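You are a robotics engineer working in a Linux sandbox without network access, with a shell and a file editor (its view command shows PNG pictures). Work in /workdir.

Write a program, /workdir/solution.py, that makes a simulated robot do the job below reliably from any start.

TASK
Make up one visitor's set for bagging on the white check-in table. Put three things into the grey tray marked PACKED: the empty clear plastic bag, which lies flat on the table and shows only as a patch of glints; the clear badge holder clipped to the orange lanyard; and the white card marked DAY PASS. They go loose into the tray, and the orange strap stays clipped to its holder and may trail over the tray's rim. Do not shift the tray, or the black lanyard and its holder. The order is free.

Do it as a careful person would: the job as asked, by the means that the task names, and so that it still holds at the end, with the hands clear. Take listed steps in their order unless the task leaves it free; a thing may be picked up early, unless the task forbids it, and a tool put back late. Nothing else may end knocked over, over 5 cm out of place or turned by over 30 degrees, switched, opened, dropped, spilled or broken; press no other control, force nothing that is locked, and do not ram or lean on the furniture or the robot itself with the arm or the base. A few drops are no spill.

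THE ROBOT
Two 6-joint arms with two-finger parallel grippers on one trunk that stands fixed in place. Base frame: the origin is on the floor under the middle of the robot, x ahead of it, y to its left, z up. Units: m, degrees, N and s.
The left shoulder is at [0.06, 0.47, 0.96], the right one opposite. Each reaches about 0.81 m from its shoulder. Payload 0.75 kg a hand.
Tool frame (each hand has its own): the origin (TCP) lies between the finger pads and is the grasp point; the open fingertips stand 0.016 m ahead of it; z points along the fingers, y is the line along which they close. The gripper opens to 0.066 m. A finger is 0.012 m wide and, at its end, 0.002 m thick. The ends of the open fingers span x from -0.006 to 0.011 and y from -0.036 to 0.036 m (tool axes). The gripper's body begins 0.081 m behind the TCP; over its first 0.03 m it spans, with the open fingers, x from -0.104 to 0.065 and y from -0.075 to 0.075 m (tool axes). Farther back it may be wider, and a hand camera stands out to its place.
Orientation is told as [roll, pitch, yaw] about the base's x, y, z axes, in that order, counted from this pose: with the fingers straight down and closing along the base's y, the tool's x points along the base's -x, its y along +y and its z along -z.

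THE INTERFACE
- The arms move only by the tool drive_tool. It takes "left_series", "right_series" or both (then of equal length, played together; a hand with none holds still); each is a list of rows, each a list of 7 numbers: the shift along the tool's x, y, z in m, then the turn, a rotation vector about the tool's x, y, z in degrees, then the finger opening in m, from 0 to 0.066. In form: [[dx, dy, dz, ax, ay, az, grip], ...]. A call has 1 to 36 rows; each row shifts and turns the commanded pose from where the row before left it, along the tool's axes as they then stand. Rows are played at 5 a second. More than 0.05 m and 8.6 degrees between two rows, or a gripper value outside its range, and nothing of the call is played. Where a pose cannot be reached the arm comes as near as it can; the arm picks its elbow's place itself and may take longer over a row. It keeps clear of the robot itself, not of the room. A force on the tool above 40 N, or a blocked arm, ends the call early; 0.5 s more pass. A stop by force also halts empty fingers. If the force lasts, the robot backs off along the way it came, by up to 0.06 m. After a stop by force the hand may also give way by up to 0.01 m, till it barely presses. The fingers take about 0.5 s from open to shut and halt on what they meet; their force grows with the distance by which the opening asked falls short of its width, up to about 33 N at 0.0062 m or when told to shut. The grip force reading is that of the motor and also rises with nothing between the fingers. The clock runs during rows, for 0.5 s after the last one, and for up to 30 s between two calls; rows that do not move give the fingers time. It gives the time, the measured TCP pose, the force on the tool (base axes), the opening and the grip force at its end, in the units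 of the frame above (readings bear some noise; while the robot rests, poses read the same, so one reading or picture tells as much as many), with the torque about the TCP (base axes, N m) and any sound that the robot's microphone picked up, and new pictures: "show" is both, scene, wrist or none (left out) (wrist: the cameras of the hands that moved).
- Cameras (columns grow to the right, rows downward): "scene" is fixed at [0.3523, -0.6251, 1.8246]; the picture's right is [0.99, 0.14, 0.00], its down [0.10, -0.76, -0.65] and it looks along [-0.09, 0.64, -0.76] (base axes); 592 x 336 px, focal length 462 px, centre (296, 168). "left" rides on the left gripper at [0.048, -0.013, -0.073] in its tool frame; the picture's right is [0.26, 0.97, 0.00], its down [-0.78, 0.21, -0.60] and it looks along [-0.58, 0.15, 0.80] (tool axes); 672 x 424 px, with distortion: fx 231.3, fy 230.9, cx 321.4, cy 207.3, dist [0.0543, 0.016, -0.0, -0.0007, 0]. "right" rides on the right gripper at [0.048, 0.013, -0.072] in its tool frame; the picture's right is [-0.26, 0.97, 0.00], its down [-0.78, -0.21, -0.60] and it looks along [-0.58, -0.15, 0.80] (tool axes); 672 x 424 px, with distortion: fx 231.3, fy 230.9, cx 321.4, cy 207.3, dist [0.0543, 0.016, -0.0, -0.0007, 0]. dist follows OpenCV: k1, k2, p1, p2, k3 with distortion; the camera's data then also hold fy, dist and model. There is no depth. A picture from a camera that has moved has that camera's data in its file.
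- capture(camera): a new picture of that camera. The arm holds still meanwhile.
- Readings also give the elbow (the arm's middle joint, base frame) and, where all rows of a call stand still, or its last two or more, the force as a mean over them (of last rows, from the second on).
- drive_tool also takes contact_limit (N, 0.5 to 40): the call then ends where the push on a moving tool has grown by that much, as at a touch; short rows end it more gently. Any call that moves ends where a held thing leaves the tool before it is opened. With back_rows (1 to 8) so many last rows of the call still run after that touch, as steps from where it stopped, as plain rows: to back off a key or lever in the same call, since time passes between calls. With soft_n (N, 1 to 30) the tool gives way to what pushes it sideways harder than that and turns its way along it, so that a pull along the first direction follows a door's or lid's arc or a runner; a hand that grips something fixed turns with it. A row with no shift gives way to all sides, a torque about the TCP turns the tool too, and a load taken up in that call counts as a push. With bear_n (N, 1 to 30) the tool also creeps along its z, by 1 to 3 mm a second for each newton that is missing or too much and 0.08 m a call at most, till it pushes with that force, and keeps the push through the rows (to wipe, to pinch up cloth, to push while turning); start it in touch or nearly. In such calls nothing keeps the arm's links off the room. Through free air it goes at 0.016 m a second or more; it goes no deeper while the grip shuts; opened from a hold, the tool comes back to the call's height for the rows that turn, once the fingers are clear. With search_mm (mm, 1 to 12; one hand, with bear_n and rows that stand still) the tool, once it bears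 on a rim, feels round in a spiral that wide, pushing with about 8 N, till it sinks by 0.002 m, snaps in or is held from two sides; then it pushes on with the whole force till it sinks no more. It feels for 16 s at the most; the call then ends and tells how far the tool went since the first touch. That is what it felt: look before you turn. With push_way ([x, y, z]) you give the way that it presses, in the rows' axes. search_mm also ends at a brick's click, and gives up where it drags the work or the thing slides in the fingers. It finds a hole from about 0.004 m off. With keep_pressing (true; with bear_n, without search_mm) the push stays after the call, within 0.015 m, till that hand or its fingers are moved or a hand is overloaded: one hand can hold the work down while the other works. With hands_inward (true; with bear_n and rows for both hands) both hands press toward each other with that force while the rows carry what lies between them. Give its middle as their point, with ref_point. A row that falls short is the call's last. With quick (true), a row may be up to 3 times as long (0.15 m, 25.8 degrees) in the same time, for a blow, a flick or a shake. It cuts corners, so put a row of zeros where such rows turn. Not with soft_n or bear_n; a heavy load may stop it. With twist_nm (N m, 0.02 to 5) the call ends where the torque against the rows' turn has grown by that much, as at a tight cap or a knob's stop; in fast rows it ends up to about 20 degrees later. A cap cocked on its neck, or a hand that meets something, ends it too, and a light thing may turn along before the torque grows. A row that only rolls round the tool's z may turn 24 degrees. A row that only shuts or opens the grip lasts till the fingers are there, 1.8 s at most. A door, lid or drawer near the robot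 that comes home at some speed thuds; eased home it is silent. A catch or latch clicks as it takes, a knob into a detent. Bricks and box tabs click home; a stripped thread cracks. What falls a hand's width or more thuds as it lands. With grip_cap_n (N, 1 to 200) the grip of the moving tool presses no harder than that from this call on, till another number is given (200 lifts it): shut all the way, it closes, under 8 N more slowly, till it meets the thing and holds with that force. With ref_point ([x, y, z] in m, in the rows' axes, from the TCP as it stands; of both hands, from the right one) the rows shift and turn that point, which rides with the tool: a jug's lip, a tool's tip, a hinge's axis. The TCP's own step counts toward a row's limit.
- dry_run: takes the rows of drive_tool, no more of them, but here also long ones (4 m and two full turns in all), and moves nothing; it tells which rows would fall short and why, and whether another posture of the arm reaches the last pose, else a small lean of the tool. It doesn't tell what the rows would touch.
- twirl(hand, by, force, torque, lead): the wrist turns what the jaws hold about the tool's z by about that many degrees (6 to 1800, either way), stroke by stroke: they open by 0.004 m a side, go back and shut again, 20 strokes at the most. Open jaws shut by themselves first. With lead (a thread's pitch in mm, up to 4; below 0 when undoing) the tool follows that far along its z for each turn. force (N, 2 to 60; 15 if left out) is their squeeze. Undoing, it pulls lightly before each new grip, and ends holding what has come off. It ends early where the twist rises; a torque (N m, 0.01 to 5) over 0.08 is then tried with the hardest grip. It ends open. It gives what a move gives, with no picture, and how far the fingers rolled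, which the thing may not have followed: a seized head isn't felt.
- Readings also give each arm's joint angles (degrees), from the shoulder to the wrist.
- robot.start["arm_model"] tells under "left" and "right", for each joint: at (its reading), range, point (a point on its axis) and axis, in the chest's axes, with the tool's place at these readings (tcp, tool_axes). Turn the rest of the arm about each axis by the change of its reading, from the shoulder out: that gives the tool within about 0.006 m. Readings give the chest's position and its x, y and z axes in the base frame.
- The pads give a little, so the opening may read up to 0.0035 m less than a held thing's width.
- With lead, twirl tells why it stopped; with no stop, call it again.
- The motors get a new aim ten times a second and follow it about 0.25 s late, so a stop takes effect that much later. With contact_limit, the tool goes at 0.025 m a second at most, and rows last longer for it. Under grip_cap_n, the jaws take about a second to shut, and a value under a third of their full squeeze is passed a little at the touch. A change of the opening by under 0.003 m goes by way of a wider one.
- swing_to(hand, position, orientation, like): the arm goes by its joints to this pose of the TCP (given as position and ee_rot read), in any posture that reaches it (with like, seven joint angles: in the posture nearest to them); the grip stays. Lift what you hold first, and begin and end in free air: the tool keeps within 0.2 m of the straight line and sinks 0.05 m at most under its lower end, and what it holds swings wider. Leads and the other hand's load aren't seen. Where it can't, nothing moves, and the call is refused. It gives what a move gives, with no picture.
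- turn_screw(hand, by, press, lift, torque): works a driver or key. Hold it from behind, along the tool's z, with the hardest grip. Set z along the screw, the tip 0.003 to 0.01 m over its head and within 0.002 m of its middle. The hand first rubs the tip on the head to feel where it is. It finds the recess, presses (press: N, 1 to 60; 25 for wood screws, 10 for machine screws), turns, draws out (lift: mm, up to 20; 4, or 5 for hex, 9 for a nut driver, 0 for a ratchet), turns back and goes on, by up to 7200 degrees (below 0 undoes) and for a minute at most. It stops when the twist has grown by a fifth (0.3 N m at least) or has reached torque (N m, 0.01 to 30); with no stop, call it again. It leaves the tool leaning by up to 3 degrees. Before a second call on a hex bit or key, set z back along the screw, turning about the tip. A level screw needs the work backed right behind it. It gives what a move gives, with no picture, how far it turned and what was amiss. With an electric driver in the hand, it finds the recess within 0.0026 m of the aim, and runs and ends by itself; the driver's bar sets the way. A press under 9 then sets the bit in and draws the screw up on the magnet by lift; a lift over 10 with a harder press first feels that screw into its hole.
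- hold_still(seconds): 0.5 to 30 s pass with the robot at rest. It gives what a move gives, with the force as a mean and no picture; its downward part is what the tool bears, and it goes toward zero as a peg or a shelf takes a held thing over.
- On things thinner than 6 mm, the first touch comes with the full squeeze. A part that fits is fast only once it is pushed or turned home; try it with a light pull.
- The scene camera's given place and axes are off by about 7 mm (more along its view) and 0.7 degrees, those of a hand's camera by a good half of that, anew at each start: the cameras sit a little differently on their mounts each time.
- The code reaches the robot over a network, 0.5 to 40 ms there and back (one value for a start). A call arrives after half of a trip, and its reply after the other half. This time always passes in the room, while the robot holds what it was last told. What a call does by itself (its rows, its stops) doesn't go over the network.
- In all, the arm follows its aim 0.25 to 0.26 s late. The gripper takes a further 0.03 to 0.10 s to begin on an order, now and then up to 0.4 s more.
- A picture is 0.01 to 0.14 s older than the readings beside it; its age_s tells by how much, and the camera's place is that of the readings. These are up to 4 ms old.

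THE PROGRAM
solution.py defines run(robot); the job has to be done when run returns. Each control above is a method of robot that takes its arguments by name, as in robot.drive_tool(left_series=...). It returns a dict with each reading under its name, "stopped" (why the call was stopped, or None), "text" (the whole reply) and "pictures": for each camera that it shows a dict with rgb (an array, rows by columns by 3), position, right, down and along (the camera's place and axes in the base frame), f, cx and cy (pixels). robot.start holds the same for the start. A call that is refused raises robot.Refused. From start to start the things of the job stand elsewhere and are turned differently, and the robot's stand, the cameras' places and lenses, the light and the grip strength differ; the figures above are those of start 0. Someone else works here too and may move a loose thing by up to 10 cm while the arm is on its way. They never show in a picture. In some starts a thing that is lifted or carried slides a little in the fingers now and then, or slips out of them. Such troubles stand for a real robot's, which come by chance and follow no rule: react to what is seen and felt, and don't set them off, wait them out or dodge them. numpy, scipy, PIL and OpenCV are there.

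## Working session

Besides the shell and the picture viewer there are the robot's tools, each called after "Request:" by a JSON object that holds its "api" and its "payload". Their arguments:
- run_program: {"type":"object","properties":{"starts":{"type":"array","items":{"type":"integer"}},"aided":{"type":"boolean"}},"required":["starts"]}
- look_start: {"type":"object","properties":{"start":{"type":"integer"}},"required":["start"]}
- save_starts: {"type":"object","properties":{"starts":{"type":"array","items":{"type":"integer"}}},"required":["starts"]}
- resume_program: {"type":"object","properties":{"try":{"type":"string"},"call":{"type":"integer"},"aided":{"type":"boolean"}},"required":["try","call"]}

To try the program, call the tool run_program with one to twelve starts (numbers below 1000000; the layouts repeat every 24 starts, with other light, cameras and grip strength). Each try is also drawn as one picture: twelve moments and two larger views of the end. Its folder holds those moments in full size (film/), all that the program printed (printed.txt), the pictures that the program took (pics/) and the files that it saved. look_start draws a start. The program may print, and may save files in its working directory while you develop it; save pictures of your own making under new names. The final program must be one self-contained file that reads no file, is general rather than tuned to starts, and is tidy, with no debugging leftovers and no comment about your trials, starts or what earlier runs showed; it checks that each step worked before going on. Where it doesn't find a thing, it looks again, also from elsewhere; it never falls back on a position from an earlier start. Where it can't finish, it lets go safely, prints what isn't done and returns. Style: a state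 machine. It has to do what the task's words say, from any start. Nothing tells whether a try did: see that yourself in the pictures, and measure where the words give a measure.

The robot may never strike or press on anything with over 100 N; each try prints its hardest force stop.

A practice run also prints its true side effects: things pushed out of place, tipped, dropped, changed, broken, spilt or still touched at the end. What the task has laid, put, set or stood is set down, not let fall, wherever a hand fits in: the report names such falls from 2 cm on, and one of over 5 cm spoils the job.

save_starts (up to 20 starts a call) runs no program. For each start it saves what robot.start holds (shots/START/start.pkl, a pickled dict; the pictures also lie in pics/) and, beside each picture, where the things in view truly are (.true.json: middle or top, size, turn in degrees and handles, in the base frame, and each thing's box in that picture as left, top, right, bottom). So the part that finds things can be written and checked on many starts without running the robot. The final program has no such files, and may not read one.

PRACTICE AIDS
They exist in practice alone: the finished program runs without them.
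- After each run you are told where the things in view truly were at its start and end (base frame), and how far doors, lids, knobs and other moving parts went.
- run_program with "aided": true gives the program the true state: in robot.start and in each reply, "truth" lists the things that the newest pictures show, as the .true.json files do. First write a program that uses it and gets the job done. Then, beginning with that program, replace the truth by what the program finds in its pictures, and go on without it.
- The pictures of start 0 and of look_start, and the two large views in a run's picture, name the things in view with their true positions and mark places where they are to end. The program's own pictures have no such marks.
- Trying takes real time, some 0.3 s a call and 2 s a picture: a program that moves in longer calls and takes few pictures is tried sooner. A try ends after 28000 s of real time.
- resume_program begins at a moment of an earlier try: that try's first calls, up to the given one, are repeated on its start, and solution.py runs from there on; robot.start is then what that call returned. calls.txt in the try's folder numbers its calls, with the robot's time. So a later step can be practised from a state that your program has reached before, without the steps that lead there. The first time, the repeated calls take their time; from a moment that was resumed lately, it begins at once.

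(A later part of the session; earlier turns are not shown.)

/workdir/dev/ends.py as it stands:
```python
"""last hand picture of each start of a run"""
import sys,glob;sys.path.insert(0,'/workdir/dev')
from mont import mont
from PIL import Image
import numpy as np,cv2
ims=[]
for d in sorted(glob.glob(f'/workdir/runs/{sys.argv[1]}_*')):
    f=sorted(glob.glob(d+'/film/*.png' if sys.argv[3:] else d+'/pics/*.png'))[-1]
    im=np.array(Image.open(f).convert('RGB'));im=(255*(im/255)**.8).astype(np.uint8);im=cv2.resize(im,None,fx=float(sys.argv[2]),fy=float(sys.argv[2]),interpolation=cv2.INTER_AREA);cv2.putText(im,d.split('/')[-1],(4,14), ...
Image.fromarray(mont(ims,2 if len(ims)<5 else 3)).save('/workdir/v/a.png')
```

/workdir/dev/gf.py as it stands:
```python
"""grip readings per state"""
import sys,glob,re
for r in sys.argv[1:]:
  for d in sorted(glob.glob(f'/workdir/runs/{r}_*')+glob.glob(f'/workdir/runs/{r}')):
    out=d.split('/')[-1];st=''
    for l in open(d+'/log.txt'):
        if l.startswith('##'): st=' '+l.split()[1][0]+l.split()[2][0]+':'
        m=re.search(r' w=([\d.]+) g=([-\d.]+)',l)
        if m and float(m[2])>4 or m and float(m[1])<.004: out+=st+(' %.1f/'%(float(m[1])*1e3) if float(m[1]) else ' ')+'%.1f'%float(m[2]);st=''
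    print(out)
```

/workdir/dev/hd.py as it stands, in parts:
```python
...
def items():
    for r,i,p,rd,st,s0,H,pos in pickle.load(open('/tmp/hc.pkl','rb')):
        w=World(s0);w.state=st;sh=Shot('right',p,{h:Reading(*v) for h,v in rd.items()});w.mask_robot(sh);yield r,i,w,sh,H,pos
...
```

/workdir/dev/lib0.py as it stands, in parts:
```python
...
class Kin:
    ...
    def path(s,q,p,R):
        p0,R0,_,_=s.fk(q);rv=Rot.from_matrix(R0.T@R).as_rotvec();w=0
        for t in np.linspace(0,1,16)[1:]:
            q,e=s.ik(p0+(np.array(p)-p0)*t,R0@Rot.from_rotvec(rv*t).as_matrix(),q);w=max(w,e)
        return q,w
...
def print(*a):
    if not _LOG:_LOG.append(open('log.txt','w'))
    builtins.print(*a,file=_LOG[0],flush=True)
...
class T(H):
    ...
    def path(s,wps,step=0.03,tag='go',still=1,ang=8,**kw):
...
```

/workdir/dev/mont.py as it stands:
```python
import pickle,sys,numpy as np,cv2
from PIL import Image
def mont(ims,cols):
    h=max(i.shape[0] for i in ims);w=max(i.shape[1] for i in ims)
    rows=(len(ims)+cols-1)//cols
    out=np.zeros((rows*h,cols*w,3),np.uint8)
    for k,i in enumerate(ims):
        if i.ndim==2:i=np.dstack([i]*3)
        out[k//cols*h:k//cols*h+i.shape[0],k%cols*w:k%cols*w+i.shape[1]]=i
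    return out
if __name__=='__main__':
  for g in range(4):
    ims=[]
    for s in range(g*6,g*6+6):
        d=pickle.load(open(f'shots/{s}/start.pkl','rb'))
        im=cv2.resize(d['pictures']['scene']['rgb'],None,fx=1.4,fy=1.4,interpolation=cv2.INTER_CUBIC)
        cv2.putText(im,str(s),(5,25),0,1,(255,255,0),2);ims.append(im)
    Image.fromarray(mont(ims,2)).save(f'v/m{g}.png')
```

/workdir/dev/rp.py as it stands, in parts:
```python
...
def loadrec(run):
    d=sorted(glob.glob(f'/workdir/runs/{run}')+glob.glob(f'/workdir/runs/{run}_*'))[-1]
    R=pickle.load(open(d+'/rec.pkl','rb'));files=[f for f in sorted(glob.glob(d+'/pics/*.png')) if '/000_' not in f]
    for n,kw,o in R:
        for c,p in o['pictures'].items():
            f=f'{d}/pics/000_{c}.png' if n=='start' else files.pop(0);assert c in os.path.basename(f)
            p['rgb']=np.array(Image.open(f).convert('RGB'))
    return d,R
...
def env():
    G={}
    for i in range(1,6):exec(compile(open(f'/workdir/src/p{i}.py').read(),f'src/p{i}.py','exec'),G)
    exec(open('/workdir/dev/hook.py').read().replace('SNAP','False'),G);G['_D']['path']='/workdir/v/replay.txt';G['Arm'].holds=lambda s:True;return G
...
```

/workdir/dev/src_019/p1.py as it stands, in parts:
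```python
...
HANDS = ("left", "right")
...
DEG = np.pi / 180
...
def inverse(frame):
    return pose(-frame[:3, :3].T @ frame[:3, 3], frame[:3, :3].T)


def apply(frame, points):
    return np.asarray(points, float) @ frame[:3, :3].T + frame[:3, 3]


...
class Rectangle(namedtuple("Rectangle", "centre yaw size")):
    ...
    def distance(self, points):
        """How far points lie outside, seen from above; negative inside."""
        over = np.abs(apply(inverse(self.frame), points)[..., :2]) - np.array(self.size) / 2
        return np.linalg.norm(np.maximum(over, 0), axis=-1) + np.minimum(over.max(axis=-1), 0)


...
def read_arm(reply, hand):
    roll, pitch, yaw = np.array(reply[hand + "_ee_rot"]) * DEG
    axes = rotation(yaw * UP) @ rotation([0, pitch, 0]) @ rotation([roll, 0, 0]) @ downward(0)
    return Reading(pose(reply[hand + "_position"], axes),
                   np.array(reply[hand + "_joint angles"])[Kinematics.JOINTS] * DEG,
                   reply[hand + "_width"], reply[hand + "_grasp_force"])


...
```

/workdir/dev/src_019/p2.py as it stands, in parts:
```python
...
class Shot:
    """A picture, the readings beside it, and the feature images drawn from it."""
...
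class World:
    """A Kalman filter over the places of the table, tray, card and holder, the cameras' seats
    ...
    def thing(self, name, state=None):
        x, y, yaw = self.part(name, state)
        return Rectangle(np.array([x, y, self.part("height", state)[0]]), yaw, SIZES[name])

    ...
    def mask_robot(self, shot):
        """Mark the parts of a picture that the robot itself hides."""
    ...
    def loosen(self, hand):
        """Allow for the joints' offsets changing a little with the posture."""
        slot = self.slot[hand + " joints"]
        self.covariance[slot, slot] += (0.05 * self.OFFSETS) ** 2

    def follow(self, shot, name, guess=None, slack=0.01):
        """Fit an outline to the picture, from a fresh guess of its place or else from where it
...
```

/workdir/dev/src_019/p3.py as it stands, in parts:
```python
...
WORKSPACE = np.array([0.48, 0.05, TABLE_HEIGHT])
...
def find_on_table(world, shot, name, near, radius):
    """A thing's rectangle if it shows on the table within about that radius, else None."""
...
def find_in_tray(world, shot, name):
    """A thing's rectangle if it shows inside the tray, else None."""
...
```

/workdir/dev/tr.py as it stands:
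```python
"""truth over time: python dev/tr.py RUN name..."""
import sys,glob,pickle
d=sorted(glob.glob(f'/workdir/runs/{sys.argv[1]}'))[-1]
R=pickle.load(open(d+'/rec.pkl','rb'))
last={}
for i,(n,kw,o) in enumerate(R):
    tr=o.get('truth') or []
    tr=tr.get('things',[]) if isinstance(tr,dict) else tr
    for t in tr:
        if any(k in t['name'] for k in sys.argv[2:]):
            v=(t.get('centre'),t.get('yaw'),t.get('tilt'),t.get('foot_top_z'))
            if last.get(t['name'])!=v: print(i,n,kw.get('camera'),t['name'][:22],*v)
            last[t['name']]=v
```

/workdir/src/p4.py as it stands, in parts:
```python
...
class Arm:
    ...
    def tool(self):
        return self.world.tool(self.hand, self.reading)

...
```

Request:
{"api": "run_program", "payload": {"starts": [103,97,6,14,20,21], "aided": true}}

```text
start 103: the program ran to its end; ended at 162 s after 89 calls; force stops 0; side effects: none; picture: runs/022_start103/film.png
truly, at the start (base frame, m): plastic bag middle [0.568, 0.263, 0.941], its own corners [[0.628, 0.197, 0.942], [0.652, 0.294, 0.941], [0.509, 0.329, 0.94], [0.485, 0.233, 0.943]], 100% lying open; packed tray middle [0.41, 0.09, 0.965], turned -90.0 degrees; orange lanyard's badge holder middle [0.282, -0.13, 0.942], turned 180.0 degrees; day pass middle [0.41, 0.268, 0.94], turned 149.0 degrees; orange lanyard middle [0.388, -0.111, 0.947], its own corners [[0.391, -0.116, 0.941], [0.391, -0.116, 0.943], [0.384, -0.098, 0.943], [0.384, -0.098, 0.941]], 75% lying open; tape crimp middle [0.373, -0.113, 0.942], turned to -0.6 degrees (shut -170.0, open 170.0); swivel ring middle [0.355, -0.12, 0.942], turned to 0.0 degrees (shut 0.0, open 360.0); short black lanyard middle [0.591, -0.274, 0.947], its own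 corners [[0.603, -0.18, 0.944], [0.621, -0.188, 0.946], [0.603, -0.18, 0.946], [0.621, -0.188, 0.944]], 80% lying open
truly, at the end (base frame, m): plastic bag middle [0.4, 0.091, 0.958], its own corners [[0.454, 0.041, 0.967], [0.46, 0.135, 0.951], [0.345, 0.133, 0.977], [0.336, 0.059, 0.966]], 67% lying open; packed tray middle [0.41, 0.09, 0.965], turned -90.0 degrees; orange lanyard's badge holder middle [0.414, 0.101, 0.947], turned -157.0 degrees; day pass middle [0.426, 0.059, 0.943], turned 161.0 degrees; short black lanyard middle [0.591, -0.274, 0.947], its own corners [[0.603, -0.18, 0.944], [0.621, -0.188, 0.946], [0.603, -0.18, 0.946], [0.621, -0.188, 0.944]], 80% lying open
truly, parts that move: tape crimp turns from -170 (shut) to 170 (open) degrees: -0.6 at the start, -0.6 to 3.2 on the way, 3.2 at the end; swivel ring turns from 0 (shut) to 360 (open) degrees: 0 at the start, 0 to 0 on the way, 0 at the end; tape crimp turns from -170 (shut) to 170 (open) degrees: -0.6 at the start, -0.6 to -0.3 on the way, -0.3 at the end; tape crimp turns from -170 (shut) to 170 (open) degrees: -0.3 at the start, -0.3 to -0.3 on the way, -0.3 at the end; snap hook turns from -75 (shut) to 143 (open) degrees: 137.5 at the start, 137.5 to 137.5 on the way, 137.5 at the end; tape crimp turns from -170 (shut) to 170 (open) degrees: -41.6 at the start, -41.6 to -41.6 on the way, -41.6 at the end; tape crimp turns from -170 (shut) to 170 (open) degrees: 8.9 at the start, 8.9 to 8.9 on the way, 8.9 at the end; tape crimp turns from -170 (shut) to 170 (open) degrees: 55.5 at the start, 55.5 to 55.5 on the way, 55.5 at the end
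The day pass is in the tray.
The orange lanyard's badge holder is in the tray.
The plastic bag is in the tray.

start 97: the program ran to its end; ended at 165 s after 85 calls; force stops 0; side effects: none; picture: runs/022_start97/film.png
truly, at the start (base frame, m): plastic bag middle [0.618, 0.263, 0.941], its own corners [[0.678, 0.197, 0.942], [0.702, 0.294, 0.941], [0.559, 0.329, 0.94], [0.535, 0.233, 0.943]], 100% lying open; packed tray middle [0.424, 0.135, 0.965], turned 176.0 degrees; orange lanyard's badge holder middle [0.332, -0.13, 0.942], turned 180.0 degrees; day pass middle [0.466, 0.361, 0.94], turned 97.0 degrees; swivel ring middle [0.405, -0.12, 0.942], turned to 0.0 degrees (shut 0.0, open 360.0); tape crimp middle [0.423, -0.113, 0.942], turned to -0.6 degrees (shut -170.0, open 170.0); orange lanyard middle [0.438, -0.111, 0.947], its own corners [[0.441, -0.116, 0.941], [0.441, -0.116, 0.943], [0.434, -0.098, 0.943], [0.434, -0.098, 0.941]], 75% lying open; short black lanyard middle [0.641, -0.274, 0.947], its own corners [[0.653, -0.18, 0.944], [0.671, -0.188, 0.946], [0.653, -0.18, 0.946], [0.671, -0.188, 0.944]], 80% lying open
truly, at the end (base frame, m): plastic bag middle [0.433, 0.147, 0.971], its own corners [[0.393, 0.084, 0.995], [0.487, 0.098, 0.977], [0.465, 0.205, 0.992], [0.394, 0.207, 0.957]], 65% lying open; packed tray middle [0.424, 0.135, 0.965], turned 177.0 degrees; orange lanyard's badge holder middle [0.421, 0.132, 0.957], turned -150.0 degrees; day pass middle [0.445, 0.137, 0.943], turned 86.0 degrees; tape crimp middle [0.445, 0.111, 0.946], turned to 19.8 degrees (shut -170.0, open 170.0)
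truly, parts that move: swivel ring turns from 0 (shut) to 360 (open) degrees: 0 at the start, 0 to 0 on the way, 0 at the end; tape crimp turns from -170 (shut) to 170 (open) degrees: -0.6 at the start, -0.6 to 20.4 on the way, 19.8 at the end; tape crimp turns from -170 (shut) to 170 (open) degrees: -0.6 at the start, -0.6 to -0.3 on the way, -0.3 at the end; tape crimp turns from -170 (shut) to 170 (open) degrees: -0.3 at the start, -0.3 to -0.3 on the way, -0.3 at the end; tape crimp turns from -170 (shut) to 170 (open) degrees: -34.9 at the start, -34.9 to -34.9 on the way, -34.9 at the end; tape crimp turns from -170 (shut) to 170 (open) degrees: 11.1 at the start, 11.1 to 11.1 on the way, 11.1 at the end; tape crimp turns from -170 (shut) to 170 (open) degrees: 53.7 at the start, 53.7 to 53.7 on the way, 53.7 at the end; tape crimp turns from -170 (shut) to 170 (open) degrees: 7.7 at the start, 4.3 to 7.7 on the way, 4.3 at the end
The day pass is in the tray.
The orange lanyard's badge holder is in the tray.
The plastic bag is in the tray.

start 6: the program ran to its end; ended at 161 s after 87 calls; force stops 0; side effects: none; picture: runs/022_start6/film.png
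truly, at the start (base frame, m): plastic bag middle [0.668, 0.263, 0.941], its own corners [[0.728, 0.197, 0.943], [0.752, 0.294, 0.941], [0.609, 0.329, 0.94], [0.585, 0.232, 0.941]], 100% lying open; packed tray middle [0.45, 0.082, 0.965], turned -6.0 degrees; orange lanyard's badge holder middle [0.382, -0.13, 0.942], turned 180.0 degrees; day pass middle [0.432, 0.321, 0.94], turned -83.0 degrees; tape crimp middle [0.473, -0.113, 0.942], turned to -0.6 degrees (shut -170.0, open 170.0); orange lanyard middle [0.488, -0.111, 0.947], its own corners [[0.491, -0.116, 0.941], [0.491, -0.116, 0.943], [0.484, -0.098, 0.943], [0.484, -0.098, 0.941]], 75% lying open
truly, at the end (base frame, m): plastic bag middle [0.442, 0.074, 0.963], its own corners [[0.408, 0.002, 0.947], [0.487, 0.019, 0.99], [0.486, 0.109, 0.955], [0.414, 0.143, 0.979]], 63% lying open; packed tray middle [0.45, 0.082, 0.965], turned -6.0 degrees; orange lanyard's badge holder middle [0.433, 0.098, 0.947], turned -160.0 degrees; day pass middle [0.464, 0.06, 0.943], turned -89.0 degrees
truly, parts that move: tape crimp turns from -170 (shut) to 170 (open) degrees: -0.6 at the start, -0.6 to 3.2 on the way, 3.2 at the end; swivel ring turns from 0 (shut) to 360 (open) degrees: 0 at the start, -179 to 0 on the way, -179 at the end; tape crimp turns from -170 (shut) to 170 (open) degrees: -0.6 at the start, -0.7 to -0.6 on the way, -0.7 at the end; tape crimp turns from -170 (shut) to 170 (open) degrees: -0.3 at the start, -0.3 to -0.3 on the way, -0.3 at the end; tape crimp turns from -170 (shut) to 170 (open) degrees: -40.3 at the start, -40.3 to -40.3 on the way, -40.3 at the end; tape crimp turns from -170 (shut) to 170 (open) degrees: 18.2 at the start, 18.2 to 18.2 on the way, 18.2 at the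 end; tape crimp turns from -170 (shut) to 170 (open) degrees: 40.2 at the start, 40.2 to 40.2 on the way, 40.2 at the end; tape crimp turns from -170 (shut) to 170 (open) degrees: 16.1 at the start, 9.9 to 16.1 on the way, 9.9 at the end
The day pass is in the tray.
The orange lanyard's badge holder is in the tray.
The plastic bag is in the tray.

start 14: the program ran to its end; ended at 154 s after 85 calls; force stops 0; side effects: none; picture: runs/022_start14/film.png
truly, at the start (base frame, m): plastic bag middle [0.568, 0.163, 0.941], its own corners [[0.628, 0.097, 0.943], [0.652, 0.194, 0.941], [0.509, 0.229, 0.94], [0.485, 0.132, 0.941]], 100% lying open; packed tray middle [0.395, -0.015, 0.965], turned 89.0 degrees; orange lanyard's badge holder middle [0.282, -0.23, 0.942], turned 180.0 degrees; day pass middle [0.348, 0.355, 0.94], turned -74.0 degrees; swivel ring middle [0.355, -0.22, 0.942], turned to 0.0 degrees (shut 0.0, open 360.0); tape crimp middle [0.373, -0.213, 0.942], turned to -0.6 degrees (shut -170.0, open 170.0); orange lanyard middle [0.388, -0.211, 0.947], its own corners [[0.391, -0.216, 0.941], [0.391, -0.216, 0.943], [0.384, -0.198, 0.943], [0.384, -0.198, 0.941]], 75% lying open; short black lanyard middle [0.591, -0.374, 0.947], its own corners [[0.603, -0.28, 0.944], [0.621, -0.288, 0.946], [0.603, -0.28, 0.946], [0.621, -0.288, 0.944]], 80% lying open; tape crimp middle [0.618, -0.269, 0.945], turned to -0.3 degrees (shut -170.0, open 170.0); swivel ring middle [0.626, -0.252, 0.945], turned to 0.0 degrees (shut 0.0, open 360.0)
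truly, at the end (base frame, m): plastic bag middle [0.399, -0.013, 0.961], its own corners [[0.474, -0.048, 0.976], [0.446, 0.042, 0.953], [0.342, 0.021, 0.979], [0.336, -0.04, 0.97]], 66% lying open; packed tray middle [0.395, -0.015, 0.965], turned 89.0 degrees; orange lanyard's badge holder middle [0.403, -0.015, 0.945], turned -179.0 degrees; day pass middle [0.424, -0.009, 0.943], turned -101.0 degrees; short black lanyard middle [0.591, -0.374, 0.947], its own corners [[0.603, -0.28, 0.944], [0.621, -0.288, 0.946], [0.603, -0.28, 0.946], [0.621, -0.288, 0.944]], 80% lying open; orange lanyard middle [0.467, -0.128, 0.96], its own corners [[0.457, -0.018, 0.962], [0.458, -0.019, 0.963], [0.467, -0.022, 0.945], [0.466, -0.021, 0.944]], 59% lying open; tape crimp middle [0.618, -0.269, 0.945], turned to -0.3 degrees (shut -170.0, open 170.0)
truly, parts that move: swivel ring turns from 0 (shut) to 360 (open) degrees: 0 at the start, 0 to 0 on the way, 0 at the end; tape crimp turns from -170 (shut) to 170 (open) degrees: -0.6 at the start, -0.6 to -0.3 on the way, -0.3 at the end; tape crimp turns from -170 (shut) to 170 (open) degrees: -0.3 at the start, -0.3 to -0.3 on the way, -0.3 at the end; swivel ring turns from 0 (shut) to 360 (open) degrees: 0 at the start, 0 to 0 on the way, 0 at the end; snap hook turns from -75 (shut) to 143 (open) degrees: 137.5 at the start, 137.5 to 137.5 on the way, 137.5 at the end; swivel ring turns from 0 (shut) to 360 (open) degrees: 0 at the start, -111.3 to 0 on the way, -111.3 at the end; tape crimp turns from -170 (shut) to 170 (open) degrees: -0.3 at the start, -0.3 to -0.3 on the way, -0.3 at the end; tape crimp turns from -170 (shut) to 170 (open) degrees: -46.2 at the start, -46.2 to -46.2 on the way, -46.2 at the end
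The day pass is in the tray.
The orange lanyard's badge holder is in the tray.
The plastic bag is in the tray.

start 20: the program ran to its end; ended at 166 s after 90 calls; force stops 0; side effects: none; picture: runs/022_start20/film.png
truly, at the start (base frame, m): plastic bag middle [0.568, 0.163, 0.941], its own corners [[0.628, 0.097, 0.943], [0.652, 0.194, 0.941], [0.509, 0.229, 0.94], [0.485, 0.132, 0.941]], 100% lying open; packed tray middle [0.37, -0.007, 0.965], turned -1.0 degrees; orange lanyard's badge holder middle [0.282, -0.23, 0.942], turned 180.0 degrees; day pass middle [0.386, 0.287, 0.94], turned 51.0 degrees; swivel ring middle [0.355, -0.22, 0.942], turned to 0.0 degrees (shut 0.0, open 360.0); tape crimp middle [0.373, -0.213, 0.942], turned to -0.6 degrees (shut -170.0, open 170.0); orange lanyard middle [0.388, -0.211, 0.947], its own corners [[0.391, -0.216, 0.941], [0.391, -0.216, 0.943], [0.384, -0.198, 0.943], [0.384, -0.198, 0.941]], 75% lying open; short black lanyard middle [0.591, -0.374, 0.947], its own corners [[0.603, -0.28, 0.944], [0.621, -0.288, 0.946], [0.603, -0.28, 0.946], [0.621, -0.288, 0.944]], 80% lying open; tape crimp middle [0.618, -0.269, 0.945], turned to -0.3 degrees (shut -170.0, open 170.0)
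truly, at the end (base frame, m): plastic bag middle [0.361, -0.003, 0.957], its own corners [[0.342, -0.084, 0.953], [0.425, -0.037, 0.95], [0.375, 0.065, 0.979], [0.315, 0.05, 0.969]], 65% lying open; packed tray middle [0.37, -0.007, 0.965], turned -2.0 degrees; orange lanyard's badge holder middle [0.38, -0.011, 0.945], turned 178.0 degrees; day pass middle [0.393, -0.031, 0.943], turned 7.0 degrees; short black lanyard middle [0.591, -0.374, 0.947], its own corners [[0.603, -0.28, 0.944], [0.621, -0.288, 0.946], [0.603, -0.28, 0.946], [0.621, -0.288, 0.944]], 80% lying open; orange lanyard middle [0.413, -0.141, 0.96], its own corners [[0.434, -0.034, 0.964], [0.435, -0.035, 0.964], [0.441, -0.039, 0.945], [0.44, -0.038, 0.945]], 62% lying open; tape crimp middle [0.618, -0.269, 0.945], turned to -0.3 degrees (shut -170.0, open 170.0)
truly, parts that move: swivel ring turns from 0 (shut) to 360 (open) degrees: 0 at the start, -97.6 to 0 on the way, -97.6 at the end; tape crimp turns from -170 (shut) to 170 (open) degrees: -0.6 at the start, -0.6 to -0.6 on the way, -0.6 at the end; tape crimp turns from -170 (shut) to 170 (open) degrees: -0.3 at the start, -0.3 to -0.3 on the way, -0.3 at the end; tape crimp turns from -170 (shut) to 170 (open) degrees: -0.3 at the start, -0.3 to -0.3 on the way, -0.3 at the end; tape crimp turns from -170 (shut) to 170 (open) degrees: -0.3 at the start, -0.3 to -0.3 on the way, -0.3 at the end; tape crimp turns from -170 (shut) to 170 (open) degrees: -41.3 at the start, -41.3 to -41.3 on the way, -41.3 at the end; tape crimp turns from -170 (shut) to 170 (open) degrees: 12.7 at the start, 12.7 to 12.7 on the way, 12.7 at the end; tape crimp turns from -170 (shut) to 170 (open) degrees: 95.1 at the start, 95.1 to 95.1 on the way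, 95.1 at the end
The day pass is in the tray.
The orange lanyard's badge holder is in the tray.
The plastic bag is in the tray.

start 21: the program ran to its end; ended at 184 s after 106 calls; force stops 0; side effects: none; picture: runs/022_start21/film.png
truly, at the start (base frame, m): plastic bag middle [0.568, 0.163, 0.941], its own corners [[0.628, 0.097, 0.943], [0.652, 0.194, 0.941], [0.509, 0.229, 0.94], [0.485, 0.132, 0.941]], 100% lying open; packed tray middle [0.446, -0.031, 0.965], turned 103.0 degrees; orange lanyard's badge holder middle [0.282, -0.23, 0.942], turned 180.0 degrees; day pass middle [0.361, 0.298, 0.94], turned -161.0 degrees; swivel ring middle [0.355, -0.22, 0.942], turned to 0.0 degrees (shut 0.0, open 360.0); tape crimp middle [0.373, -0.213, 0.942], turned to -0.6 degrees (shut -170.0, open 170.0); orange lanyard middle [0.388, -0.211, 0.947], its own corners [[0.391, -0.216, 0.941], [0.391, -0.216, 0.943], [0.384, -0.198, 0.943], [0.384, -0.198, 0.941]], 75% lying open
truly, at the end (base frame, m): plastic bag middle [0.456, -0.014, 0.959], its own corners [[0.538, -0.013, 0.945], [0.468, 0.054, 0.946], [0.394, 0.001, 0.972], [0.409, -0.071, 0.979]], 69% lying open; packed tray middle [0.446, -0.031, 0.965], turned 103.0 degrees; orange lanyard's badge holder middle [0.444, -0.016, 0.947], turned -176.0 degrees; day pass middle [0.473, -0.034, 0.943], turned -170.0 degrees; short black lanyard middle [0.591, -0.374, 0.947], its own corners [[0.603, -0.28, 0.944], [0.621, -0.288, 0.946], [0.603, -0.28, 0.946], [0.621, -0.288, 0.944]], 80% lying open; orange lanyard middle [0.453, -0.141, 0.964], its own corners [[0.51, -0.042, 0.974], [0.511, -0.044, 0.974], [0.492, -0.051, 0.974], [0.492, -0.049, 0.974]], 54% lying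 open; tape crimp middle [0.618, -0.269, 0.945], turned to -0.3 degrees (shut -170.0, open 170.0)
truly, parts that move: swivel ring turns from 0 (shut) to 360 (open) degrees: 0 at the start, -178.7 to 0 on the way, -178.7 at the end; tape crimp turns from -170 (shut) to 170 (open) degrees: -0.6 at the start, -0.6 to -0.3 on the way, -0.3 at the end; tape crimp turns from -170 (shut) to 170 (open) degrees: -0.6 at the start, -0.6 to -0.6 on the way, -0.6 at the end; tape crimp turns from -170 (shut) to 170 (open) degrees: -0.3 at the start, -0.3 to -0.3 on the way, -0.3 at the end; snap hook turns from -75 (shut) to 143 (open) degrees: 137.5 at the start, 137.5 to 137.5 on the way, 137.5 at the end; tape crimp turns from -170 (shut) to 170 (open) degrees: -0.2 at the start, -0.2 to -0.2 on the way, -0.2 at the end; tape crimp turns from -170 (shut) to 170 (open) degrees: -42.7 at the start, -42.7 to -42.7 on the way, -42.7 at the end; tape crimp turns from -170 (shut) to 170 (open) degrees: 13 at the start, 13 to 13 on the way, 13 at the end
The day pass is in the tray.
The orange lanyard's badge holder is in the tray.
The plastic bag is in the tray.
```

```bash
cd /workdir && python dev/bg.py 022 | head -6; python dev/lg.py 022 1 | grep "===\|^LAY\|^RECO" | sed -E 's/ edge .*\] / /'; python dev/gf.py 022 | sed 's/Ic:.*Ph/Ph/'; python dev/tr.py 022_start97 tray;python dev/tr.py 022_start20 tray; python dev/ends.py 022 0.66
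```

```text
022_start103 mid [-10.   1.  18.] gap 26 zc [27. 11. 37. 26.] ft None | mid [-10.   1.  18.] gap 26 zc [27. 11. 37. 26.] ft None
022_start14 mid [ 4.  2. 21.] gap 20 zc [36. 13. 39. 30.] ft None | mid [ 4.  2. 21.] gap 20 zc [36. 13. 39. 30.] ft None
022_start20 mid [-9.  4. 17.] gap 22 zc [10. 39. 29. 13.] ft None | mid [-9.  4. 17.] gap 22 zc [10. 39. 29. 13.] ft None
022_start21 mid [14. 14. 19.] gap 6 zc [ 5.  6. 32. 39.] ft None | mid [14. 14. 19.] gap 6 zc [ 5.  6. 32. 39.] ft None
022_start6 mid [-7. -9. 23.] gap 16 zc [50. 22. 39.  7.] ft None | mid [-7. -9. 23.] gap 16 zc [50. 22. 39.  7.] ft None
022_start97 mid [ 8. 12. 31.] gap 28 zc [37. 52. 17. 55.] ft None | mid [ 8. 12. 31.] gap 28 zc [37. 52. 17. 55.] ft None
=== 022_start103
LAY_FLAT card [8 -4 0] tray [8 -4 -1] <CONF> |39l t1.00/58 C0.98 <CHOO> <SEAR> |40sc H0.32 |43ri t0.90/62 |45ri t1.00/53u5 |48ri H0.57 h0.98/49
LAY_FLAT holder [10 1 0] tray [11 1 0] <CONF> |65ri t0.95/55 H59.8 <CHOO> <SEAR> |66sc B32
LAY_BAG bag [26 -6 1] tray [11 1 0] <CONF> |88l t0.95/54 B39 <CHOO>
=== 022_start14
LAY_FLAT card [1 -1 1] tray [7 7 0] <CONF> |37l t0.59/25 C1.0 <CHOO> <SEAR> |38sc H0.49 h1.00/41
LAY_FLAT holder [1 4 0] tray [3 3 0] <CONF> |61ri t0.83/34 H62.4 <CHOO> <SEAR> |62sc B31
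LAY_BAG bag [8 -5 3] tray [3 4 0] <CONF> |84l t0.54/22 B12 <CHOO>
=== 022_start20
LAY_FLAT card [-6 0 -1] tray [-4 2 0] <CONF> |40l t0.95/58 C0.95 <CHOO> <SEAR> |41sc H0.3 |44ri t1.00/58 |46ri t1.00/34 |49ri H0.57 h1.00/50
LAY_FLAT holder [-3 2 0] tray [-4 2 0] <CONF> |66ri t0.93/51 H63.76 <CHOO> <SEAR> |67sc B38
LAY_BAG bag [10 -6 2] tray [-4 2 1] <CONF> |89l t0.98/55 B15 <CHOO>
=== 022_start21
LAY_FLAT card [2 5 0] tray [9 6 1] <CONF> |52l t0.98/56 C0.98 <CHOO> <SEAR> |53sc H0.3 |56ri t0.98/52 |58ri t0.98/58 |61ri H0.57 h1.00/52
LAY_FLAT holder [0 2 0] tray [1 0 1] <CONF> |78ri t0.93/53 H55.72 <CHOO> <SEAR> |79sc B23
LAY_BAG bag [0 -1 25] tray [2 1 0] <CONF> |105l t1.00/57 B9 <CHOO>
=== 022_start6
LAY_FLAT card [-1 -1 1] tray [-1 1 0] <CONF> |37l t1.00/41 C1.0 <CHOO> <SEAR> |38sc H0.4 h0.90/37
LAY_FLAT holder [1 1 0] tray [-2 0 0] <CONF> |61ri t0.89/41 H49.48 <CHOO> <SEAR> |62sc B42
LAY_BAG bag [16 0 14] tray [-2 1 0] <CONF> |84l t0.95/39 |86l t0.90/27 B25 <CHOO>
=== 022_start97
LAY_FLAT card [3 -2 1] tray [2 0 1] <CONF> |37l t1.00/56 C0.97 <CHOO> <SEAR> |38sc H0.5 h1.00/41
LAY_FLAT holder [1 -1 0] tray [1 -1 0] <CONF> |61ri t0.95/59 H45.44 <CHOO> <SEAR> |62sc B45
LAY_BAG bag [19 -9 -1] tray [1 -1 0] <CONF> |84l t0.96/52 B32 <CHOO>
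022_start103 Ph: 3.2/27.2 2.1/26.3 Lh: 2.1/26.9 2.1/27.2 2.2/27.4 Pb: 2.2/6.3 1.9/5.0 Lb: 1.9/4.5 1.9/5.7 1.9/5.2
022_start14 Ph: 3.2/21.0 2.1/20.9 Lh: 2.1/21.2 2.1/20.9 2.1/21.6 Pb: 2.1/5.5 2.1/5.2 Lb: 1.8/5.2 1.8/5.5 1.8/5.3
022_start20 Ph: 3.1/29.3 2.1/29.0 Lh: 2.1/29.2 2.3/29.0 2.1/29.1 Pb: 2.1/7.6 1.8/7.3 Lb: 1.8/8.0 1.8/7.4 1.8/7.1
022_start21 Ph: 3.1/21.0 2.0/21.2 Lh: 2.0/20.9 2.0/20.9 2.0/21.0 Pb: 2.0/6.9 2.0/6.4 Lb: 2.0/6.2 2.0/6.3 2.0/6.2
022_start6 Ph: 3.6/27.7 2.2/28.0 Lh: 2.2/27.9 2.2/27.8 2.2/27.9 Pb: 1.9/19.7 1.9/18.6 Lb: 1.7/18.9 1.7/19.1 1.7/19.2
022_start97 Ph: 3.2/23.9 2.3/24.0 Lh: 2.3/24.0 2.3/23.6 2.3/23.4 Pb: 2.1/5.7 1.9/5.7 Lb: 1.9/5.7 1.9/5.2 1.9/5.6
0 start None packed tray [0.424, 0.135, 0.965] 176.0 0 [0.94, 0.99]
80 drive_tool None packed tray [0.424, 0.135, 0.965] 177.0 0 [0.94, 0.99]
0 start None packed tray [0.37, -0.007, 0.965] -1.0 0 [0.94, 0.99]
60 drive_tool None packed tray [0.37, -0.007, 0.965] -2.0 0 [0.94, 0.99]
```

View /workdir/v/a.png

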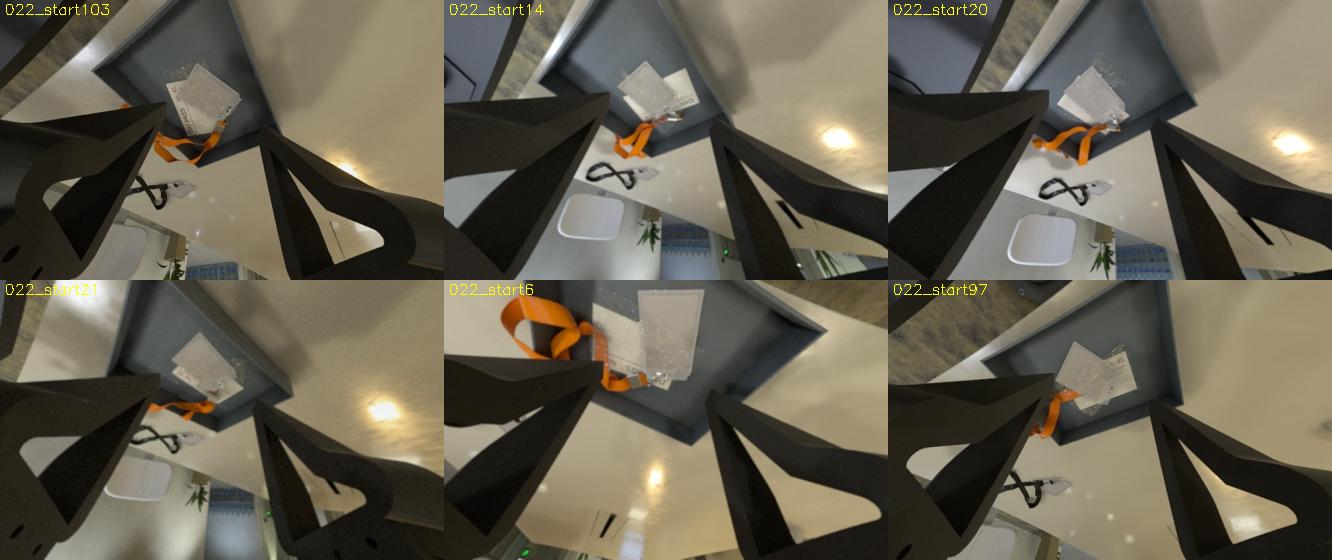

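```bash
cd /workdir && cat dev/hc.py; cat dev/rp.py | head -70; cat dev/pl.py; python dev/lg.py 022_start21 1 | sed -E 's/ edge .*\] / /' | head -12
```

```text
"""collect holder-confirm shots"""
import sys,io,contextlib,copy;sys.path.insert(0,'/workdir/dev')
from rp import *
out=[]
for r in [os.path.basename(d) for a in sys.argv[1:] for d in sorted(glob.glob(f'/workdir/runs/{a}*'))]:
    d,R=loadrec(r);G=env();G['_D']['path']='/dev/null';globals().update({k:v for k,v in G.items() if not k.startswith('__')})
    w=World(R[0][2]);rd={};th={};laid=False
    for i,(n,kw,o) in enumerate(R):
        tr=o.get('truth') or [];tr=tr.get('things',[]) if isinstance(tr,dict) else tr
        for t in tr:th[t['name']]=t
        rd.update({h:read_arm(o,h) for h in HANDS if h+'_position' in o})
        T=th['packed tray'];H=th["orange lanyard's badge holder"]
        if i==0:
            w.state[w.slot['tray']]=[*T['centre'][:2],(T['yaw']+90)*DEG];w.state[w.slot['edge']]=[H['centre'][0]-.032,0];w.placed.add('tray');s=w.slot['tray'];w.covariance[s,s]=1e-5
        if n=='capture' and kw['camera']=='right' and rd['right'].tool[2,3]>1.08 and rd['right'].width>.06:
            sh=Shot('right',o['pictures']['right'],rd);w.mask_robot(sh);w.loosen('right');w.follow(sh,'tray')
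            loc=apply(inverse(rd['right'].tool),w.thing('tray').centre)
            if abs(loc[1])<.04 and -.1<loc[0]<.03:out.append((r[:3]+'_'+r[9:],i,o['pictures']['right'],{h:tuple(v) for h,v in rd.items()},w.state.copy(),{k:v for k,v in R[0][2].items() if k!='pictures'},H,w.thing('tray').distance(H['centre'])<0))
pickle.dump(out,open('/tmp/hc.pkl','wb'));print(len(out),sum(o[-1] for o in out))
"""replay: python dev/rp.py RUN [names of follows to draw] ; uses recorded replies"""
import sys,glob,pickle,os
sys.path.insert(0,'/workdir/dev')
from mont import mont
from PIL import Image
import numpy as np
def loadrec(run):
    d=sorted(glob.glob(f'/workdir/runs/{run}')+glob.glob(f'/workdir/runs/{run}_*'))[-1]
    R=pickle.load(open(d+'/rec.pkl','rb'));files=[f for f in sorted(glob.glob(d+'/pics/*.png')) if '/000_' not in f]
    for n,kw,o in R:
        for c,p in o['pictures'].items():
            f=f'{d}/pics/000_{c}.png' if n=='start' else files.pop(0);assert c in os.path.basename(f)
            p['rgb']=np.array(Image.open(f).convert('RGB'))
    return d,R
class End(BaseException):pass
class Fake:
    class Refused(Exception):pass
    def __init__(s,R):s.R=R;s.i=0;s.start=s.last=R[0][2]
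    def capture(s,camera):
        while True:
            s.i+=1
            if s.i>=len(s.R):raise End
            n,kw,o=s.R[s.i]
            if 'left_position' in o:s.last=o
            if n=='capture' and kw['camera']==camera:return {**s.last,**o}
    def drive_tool(s,**kw):
        while s.i+1<len(s.R) and s.R[s.i+1][0]=='snap':s.i+=1
        if s.i+1<len(s.R) and s.R[s.i+1][0] in('drive_tool','hold_still'):s.i+=1;s.last=s.R[s.i][2];return s.last
        return {**s.last,'stopped':None}
    hold_still=drive_tool
def env():
    G={}
    for i in range(1,6):exec(compile(open(f'/workdir/src/p{i}.py').read(),f'src/p{i}.py','exec'),G)
    exec(open('/workdir/dev/hook.py').read().replace('SNAP','False'),G);G['_D']['path']='/workdir/v/replay.txt';G['Arm'].holds=lambda s:True;return G
def drawf(f,size=400):
    import cv2
    n,name,shot,share,spots,fit,prior=f
    allp=np.vstack([spots,fit,prior]);c=(allp.min(0)+allp.max(0))/2;r=max(np.ptp(allp,axis=0).max()/2+18,50);k=size/2/r
    M=np.array([[k,0,size/2-k*c[0]],[0,k,size/2-k*c[1]]]);im=cv2.warpAffine((255*(shot.rgb/255)**.75).astype(np.uint8),M,(size,size),flags=cv2.INTER_CUBIC)
    for P,col,rad in((prior,(0,100,255),1),(spots,(255,0,0),2),(fit,(0,255,0),1)):
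        for p in P@M[:,:2].T+M[:,2]:cv2.circle(im,tuple(np.round(p).astype(int).tolist()),rad,col,-1)
    cv2.putText(im,f'{n} {name} {shot.name} {share:.2f}',(4,14),0,.5,(255,255,0),1);return im
def replay(run):
    d,R=loadrec(run);G=env()
    try:G['run'](Fake(R))
    except End:print('END')
    return G
if __name__=='__main__':
    G=replay(sys.argv[1])
    if sys.argv[2:]:Image.fromarray(mont([drawf(f) for f in G['_D']['fo'] if f[1] in sys.argv[2:]][:16],4)).save('/workdir/v/a.png')
"""offline planning test with a perfect robot and true things"""
import sys,json,time;sys.path.insert(0,'/workdir/dev')
from rp import *
from multiprocessing import Pool
G=env();G['_D']['path']='/dev/null';globals().update({k:v for k,v in G.items() if not k.startswith('__')})
np.set_printoptions(precision=0)
LOW=np.array([-175,-104,2,-175,-105,-175])*DEG;HIGH=np.array([175,70,178,175,126,175])*DEG
def truth(s):
    th={}
    for c in['scene','left','right']:
        for t in json.load(open(f'/workdir/shots/{s}/pics/000_{c}.true.json'))['things']: th.setdefault(t['name'],t)
    return th
def one(a):
    s,seed=a;rng=np.random.default_rng(seed*100+s);st=pickle.load(open(f'/workdir/shots/{s}/start.pkl','rb'));th=truth(s)
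    class Ro: start=st
    j=Job(Ro);w=j.world;T=th['packed tray'];out=[];k=1 if seed else 0
    w.state[w.slot['tray']]=[*T['centre'][:2],(T['yaw']+90)*DEG]+k*rng.normal(0,.006,3);H=th["orange lanyard's badge holder"]
    w.state[w.slot['edge']]=[H['centre'][0]-.032+k*rng.normal(0,.004),0]
    for h in HANDS:w.state[w.slot[h+' joints']]=k*w.OFFSETS*rng.normal(0,1.1,6)
    w.touched=lambda*a:None;j.is_in_place=lambda*a:True
    low={'c':1}
    for arm in j.arms.values():
        def play(rows,arm=arm,**o):
            q=arm.reading.joints
            for r,t in rows:
                assert np.linalg.norm(r[:3])<.05 and np.linalg.norm(r[3:6])<8.6,r
                q2=arm.kinematics.solve(t,q)
                if (q2 is None or np.any(q2<LOW) or np.any(q2>HIGH)) and 'LIMIT' not in str(out):out.append('LIMIT %s %s'%(sys._getframe(2).f_code.co_name+'<'+sys._getframe(3).f_code.co_name,None if q2 is None else np.nonzero((q2<LOW)|(q2>HIGH))[0]))
                q=q if q2 is None else q2
                low['c']=min(low['c'],w.tray_clearance(apply(w.correction(arm.hand,q)@t,np.vstack([hand_points(r[6]),arm.load[:0 if j.name=='bag' else None]]))))
            j.rig.readings[arm.hand]=Reading(arm.aim,q,arm.opening,30)
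        arm.play=play;arm.row=lambda a,b,c,o=arm.row:(o(a,b,c),a);arm.holds=lambda:True;arm.touch_down=lambda t,arm=arm:arm.move(t);arm.empty_squeeze=25;arm.caution=int(os.environ.get("CAU",0));arm.level_fingers=lambda:None
    j.rig.look=lambda c:None
    for n,t in(('card',th['day pass']),('bag',th['plastic bag']),('holder',H)):
        j.name=n;r=Rectangle(np.r_[t['centre'][:2],.94],t.get('yaw',166)*DEG,SIZES[n]);t0=time.process_time();low['c']=1
        for _ in range(50 if seed>1 else 0):
            m=r.moved(heading(rng.uniform(0,7))*rng.uniform(.04,.1))._replace(yaw=r.yaw+rng.normal(0,.2))
            if w.inset(m.centre)>.03 and w.thing('tray').distance(m.surface()).min()>.003:r=m;break
        j.thing=r;ph='view'
        try:
            j.use(j.hand_for(r.centre))
            for tu in(-45,45):j.arm.view(w.thing('tray').centre,WIDE_VIEW,tu*DEG)
            j.arm.view(r.centre,CLOSE_VIEW,j.arm.side*30*DEG)
            if n=='bag':ph='pinch';j.pinch_bag();ph='lay';j.lay_bag();e=''
            else:
                e=''
                if not edge_pinch(j.arm,j.thing):ph='slide';j.slide();e='s';j.arm.view(j.thing.centre,CLOSE_VIEW,j.arm.side*30*DEG)
                ph='pinch';assert j.pinch_flat()==State.LAY_FLAT;ph='lay';f=laying_plan(j.arm,.005 if n=='card' else .011,HANG[n])[0];j.lay_flat()
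                e+='%d/%d@%d'%(np.arcsin(-f[0][2,2])/DEG+.5,np.arcsin(-f[-1][2,2])/DEG+.5,bearing(f[0][:,2])/DEG)
            ph='confirm';j.arm.view(w.thing('tray').centre,WIDE_VIEW,0)
            out.append(f"{n[0]}{j.arm.hand[0]} {e} c{low['c']*1000:.0f}")
        except Exception as e:
            out.append(f'{n} FAIL {ph} {e!r} {r.centre[:2]*1000} {r.yaw/DEG:.0f}');j.arm.load=j.arm.load[:0]
    return f'{s}.{seed} '+' | '.join(dict.fromkeys(out))
if __name__=='__main__':
    seeds=list(map(int,sys.argv[1:]))
    for l in Pool(2).imap(one,[(s,k) for k in seeds for s in range(24)]):
        if len(seeds)==1:print(l);continue
        h,l=l.split(' ',1);b=[p for p in l.split(' | ') if 'FAIL' in p or 'LIMIT' in p or any(f'c{i} ' in p+' ' for i in range(8))]
        if b:print(h,*b,flush=True)
=== 022_start21
0 start <SURV> |1sc |2l |3ri f1.00/30 f1.00/30 e0.99/77 T0.71 t0.89/66 C0.94 c1.00/77 H0.32 <CHOO> <SEAR> |4sc C0.94 c1.00/77
INSPECT card [-4 12 -1] tray [-4 14 1] |7l t1.00/56 |9l t1.00/67u15 |12l C0.99 c1.00/80 e1.00/24
SLIDE card [5 5 1] tray [10 2 2] |19l
INSPECT card [-11 69 -2] tray [10 3 2] |22l C0.8 c1.00/68u203
INSPECT card [5 5 1] tray [10 4 2] |24l C0.98 c1.00/80 |26l c1.00/62 e1.00/73
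SLIDE card [3 6 0] tray [9 5 1] |32l c1.00/30
INSPECT card [7 5 0] tray [9 5 1] |37l C0.96 c1.00/80 e1.00/50
PINCH_FLAT card [4 6 1] tray [9 5 1] |39l t1.00/37 c1.00/68
LAY_FLAT card [2 5 0] tray [9 6 1] <CONF> |52l t0.98/56 C0.98 <CHOO> <SEAR> |53sc H0.3 |56ri t0.98/52 |58ri t0.98/58 |61ri H0.57 h1.00/52
INSPECT holder [6 0 0] tray [5 3 1] |63ri H0.57 h0.98/50 t1.00/30 e1.00/49
PINCH_FLAT holder [5 1 1] tray [5 4 1] |65ri t1.00/35 h0.96/44u8
```

```bash
cd /workdir && cat > dev/bc.py <<'E'
"""in-tray checks of all three things on all recorded tray views, and table finds of things that are already packed"""
import sys;sys.path.insert(0,'/workdir/dev')
from rp import *
from multiprocessing import Pool
G=env();G['_D']['path']='/dev/null';globals().update({k:v for k,v in G.items() if not k.startswith('__')})
def one(r):
    d,R=loadrec(r);w=World(R[0][2]);rd={};th={};out=[]
    for i,(n,kw,o) in enumerate(R):
        tr=o.get('truth') or [];tr=tr.get('things',[]) if isinstance(tr,dict) else tr
        for t in tr:th[t['name']]=t
        rd.update({h:read_arm(o,h) for h in HANDS if h+'_position' in o})
        T=th['packed tray'];H=th["orange lanyard's badge holder"]
        if i==0:
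            w.state[w.slot['tray']]=[*T['centre'][:2],(T['yaw']+90)*DEG];w.state[w.slot['edge']]=[H['centre'][0]-.032,0];w.placed.add('tray');s=w.slot['tray'];w.covariance[s,s]=1e-5
        if n!='capture':continue
        c=kw['camera']
        if c!='scene' and not(rd[c].tool[2,3]>1.03 and rd[c].width>.06):continue
        sh=Shot(c,o['pictures'][c],rd);w.mask_robot(sh)
        if c!='scene':w.loosen(c)
        w.follow(sh,'tray')
        ins={k:bool(w.thing('tray').distance(th[v]['centre'])<0) for k,v in G['_NM'].items() if k!='tray'}
        loc=apply(inverse(rd[c].tool),w.thing('tray').centre) if c!='scene' else [1,1]
        if abs(loc[1])<.04 and -.1<loc[0]<.03:
            for k in sys.argv[1].split(','):out.append(('tray',k,ins[k],''.join(q[0] for q in ins if ins[q] and q!=k),bool(find_in_tray(w,sh,k)),r,i))
        elif c=='scene':
            for k in sys.argv[1].split(','):
                if ins[k]:
                    s,cv=w.state.copy(),w.covariance.copy();out.append(('table',k,False,'',bool(find_on_table(w,sh,k,WORKSPACE,.48)),r,i));w.state,w.covariance=s,cv
    return out
if __name__=='__main__':
    from collections import defaultdict
    A=defaultdict(list)
    for o in Pool(2).imap(one,[os.path.basename(d) for a in sys.argv[2:] for d in sorted(glob.glob(f'/workdir/runs/{a}*'))]):
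        for x in o:A[x[:4]].append(x[4:])
    for k,v in sorted(A.items()):print(k,sum(x[0]==k[2] for x in v),'/',len(v),[f'{x[1]}:{x[2]}' for x in v if x[0]!=k[2]])
E
time OMP_NUM_THREADS=1 python dev/bc.py card,holder,bag 018 019 020 021 022
```

```text
Still running in the background as job /tmp/bash_jobs.1000/bb4e535a466e (pid 5639).
```

```bash
ps aux | grep bc.py | head; nproc; free -m; cat /tmp/bash_jobs.1000/bb4e535a466e/stderr
```

```text
agent     5819  0.0  0.0   4320  2644 ?        S    00:26   0:00 grep bc.py
2
               total        used        free      shared  buff/cache   available
Mem:            3984        3784         264          13         118         199
Swap:              0           0           0
```

```bash
cd /workdir && kill -- -$(cat /tmp/bash_jobs.1000/bb4e535a466e/pid); sed -i "s/^G=env();/G=env();G['trace']=lambda*a:None;/" dev/bc.py; time OMP_NUM_THREADS=1 python dev/bc.py card,holder,bag 018 019 020 021 022
```

```text
('table', 'bag', False, '') 33 / 33 []
('table', 'card', False, '') 58 / 70 ['018_start15:38', '018_start15:62', '018_start6:38', '018_start6:63', '019_start20:63', '019_start21:64', '020_start7:127', '021_start105:38', '021_start105:60', '022_start103:66', '022_start20:41', '022_start6:38']
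('table', 'holder', False, '') 6 / 6 []
('tray', 'bag', False, '') 64 / 64 []
('tray', 'bag', False, 'c') 46 / 46 []
('tray', 'bag', False, 'ch') 6 / 6 []
('tray', 'bag', True, 'c') 78 / 94 ['018_start14:60', '018_start15:59', '018_start16:63', '018_start16:65', '018_start16:71', '018_start6:60', '019_start21:59', '019_start21:61', '019_start21:63', '019_start23:63', '019_start23:65', '021_start104:59', '021_start104:65', '021_start106:59', '021_start99:75', '021_start99:77']
('tray', 'bag', True, 'ch') 21 / 33 ['018_start16:91', '018_start16:93', '019_start17:86', '019_start23:83', '020_start7:164', '021_start103:87', '021_start105:85', '021_start106:85', '021_start115:89', '021_start97:83', '021_start99:95', '022_start6:84']
('tray', 'card', False, '') 64 / 64 []
('tray', 'card', True, '') 46 / 46 []
('tray', 'card', True, 'b') 94 / 94 []
('tray', 'card', True, 'h') 0 / 6 ['022_start103:65', '022_start14:61', '022_start20:66', '022_start21:78', '022_start6:61', '022_start97:61']
('tray', 'card', True, 'hb') 1 / 33 ['018_start12:83', '018_start13:84', '018_start14:86', '018_start15:87', '018_start16:91', '018_start16:93', '018_start6:86', '019_start17:84', '019_start17:86', '019_start18:87', '019_start20:88', '019_start21:115', '019_start22:86', '019_start23:83', '020_start0:92', '020_start7:164', '021_start103:87', '021_start104:87', '021_start105:85', '021_start106:85', '021_start115:87', '021_start115:89', '021_start96:86', '021_start97:83', '021_start99:95', '022_start103:88', '022_start14:84', '022_start20:89', '022_start21:105', '022_start6:84', '022_start6:86', '022_start97:84']
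('tray', 'holder', False, '') 64 / 64 []
('tray', 'holder', False, 'c') 46 / 46 []
('tray', 'holder', False, 'cb') 94 / 94 []
('tray', 'holder', True, 'c') 6 / 6 []
('tray', 'holder', True, 'cb') 31 / 33 ['018_start16:91', '019_start17:84']
real	0m57.416s
user	1m49.585s
sys	0m1.718s
```

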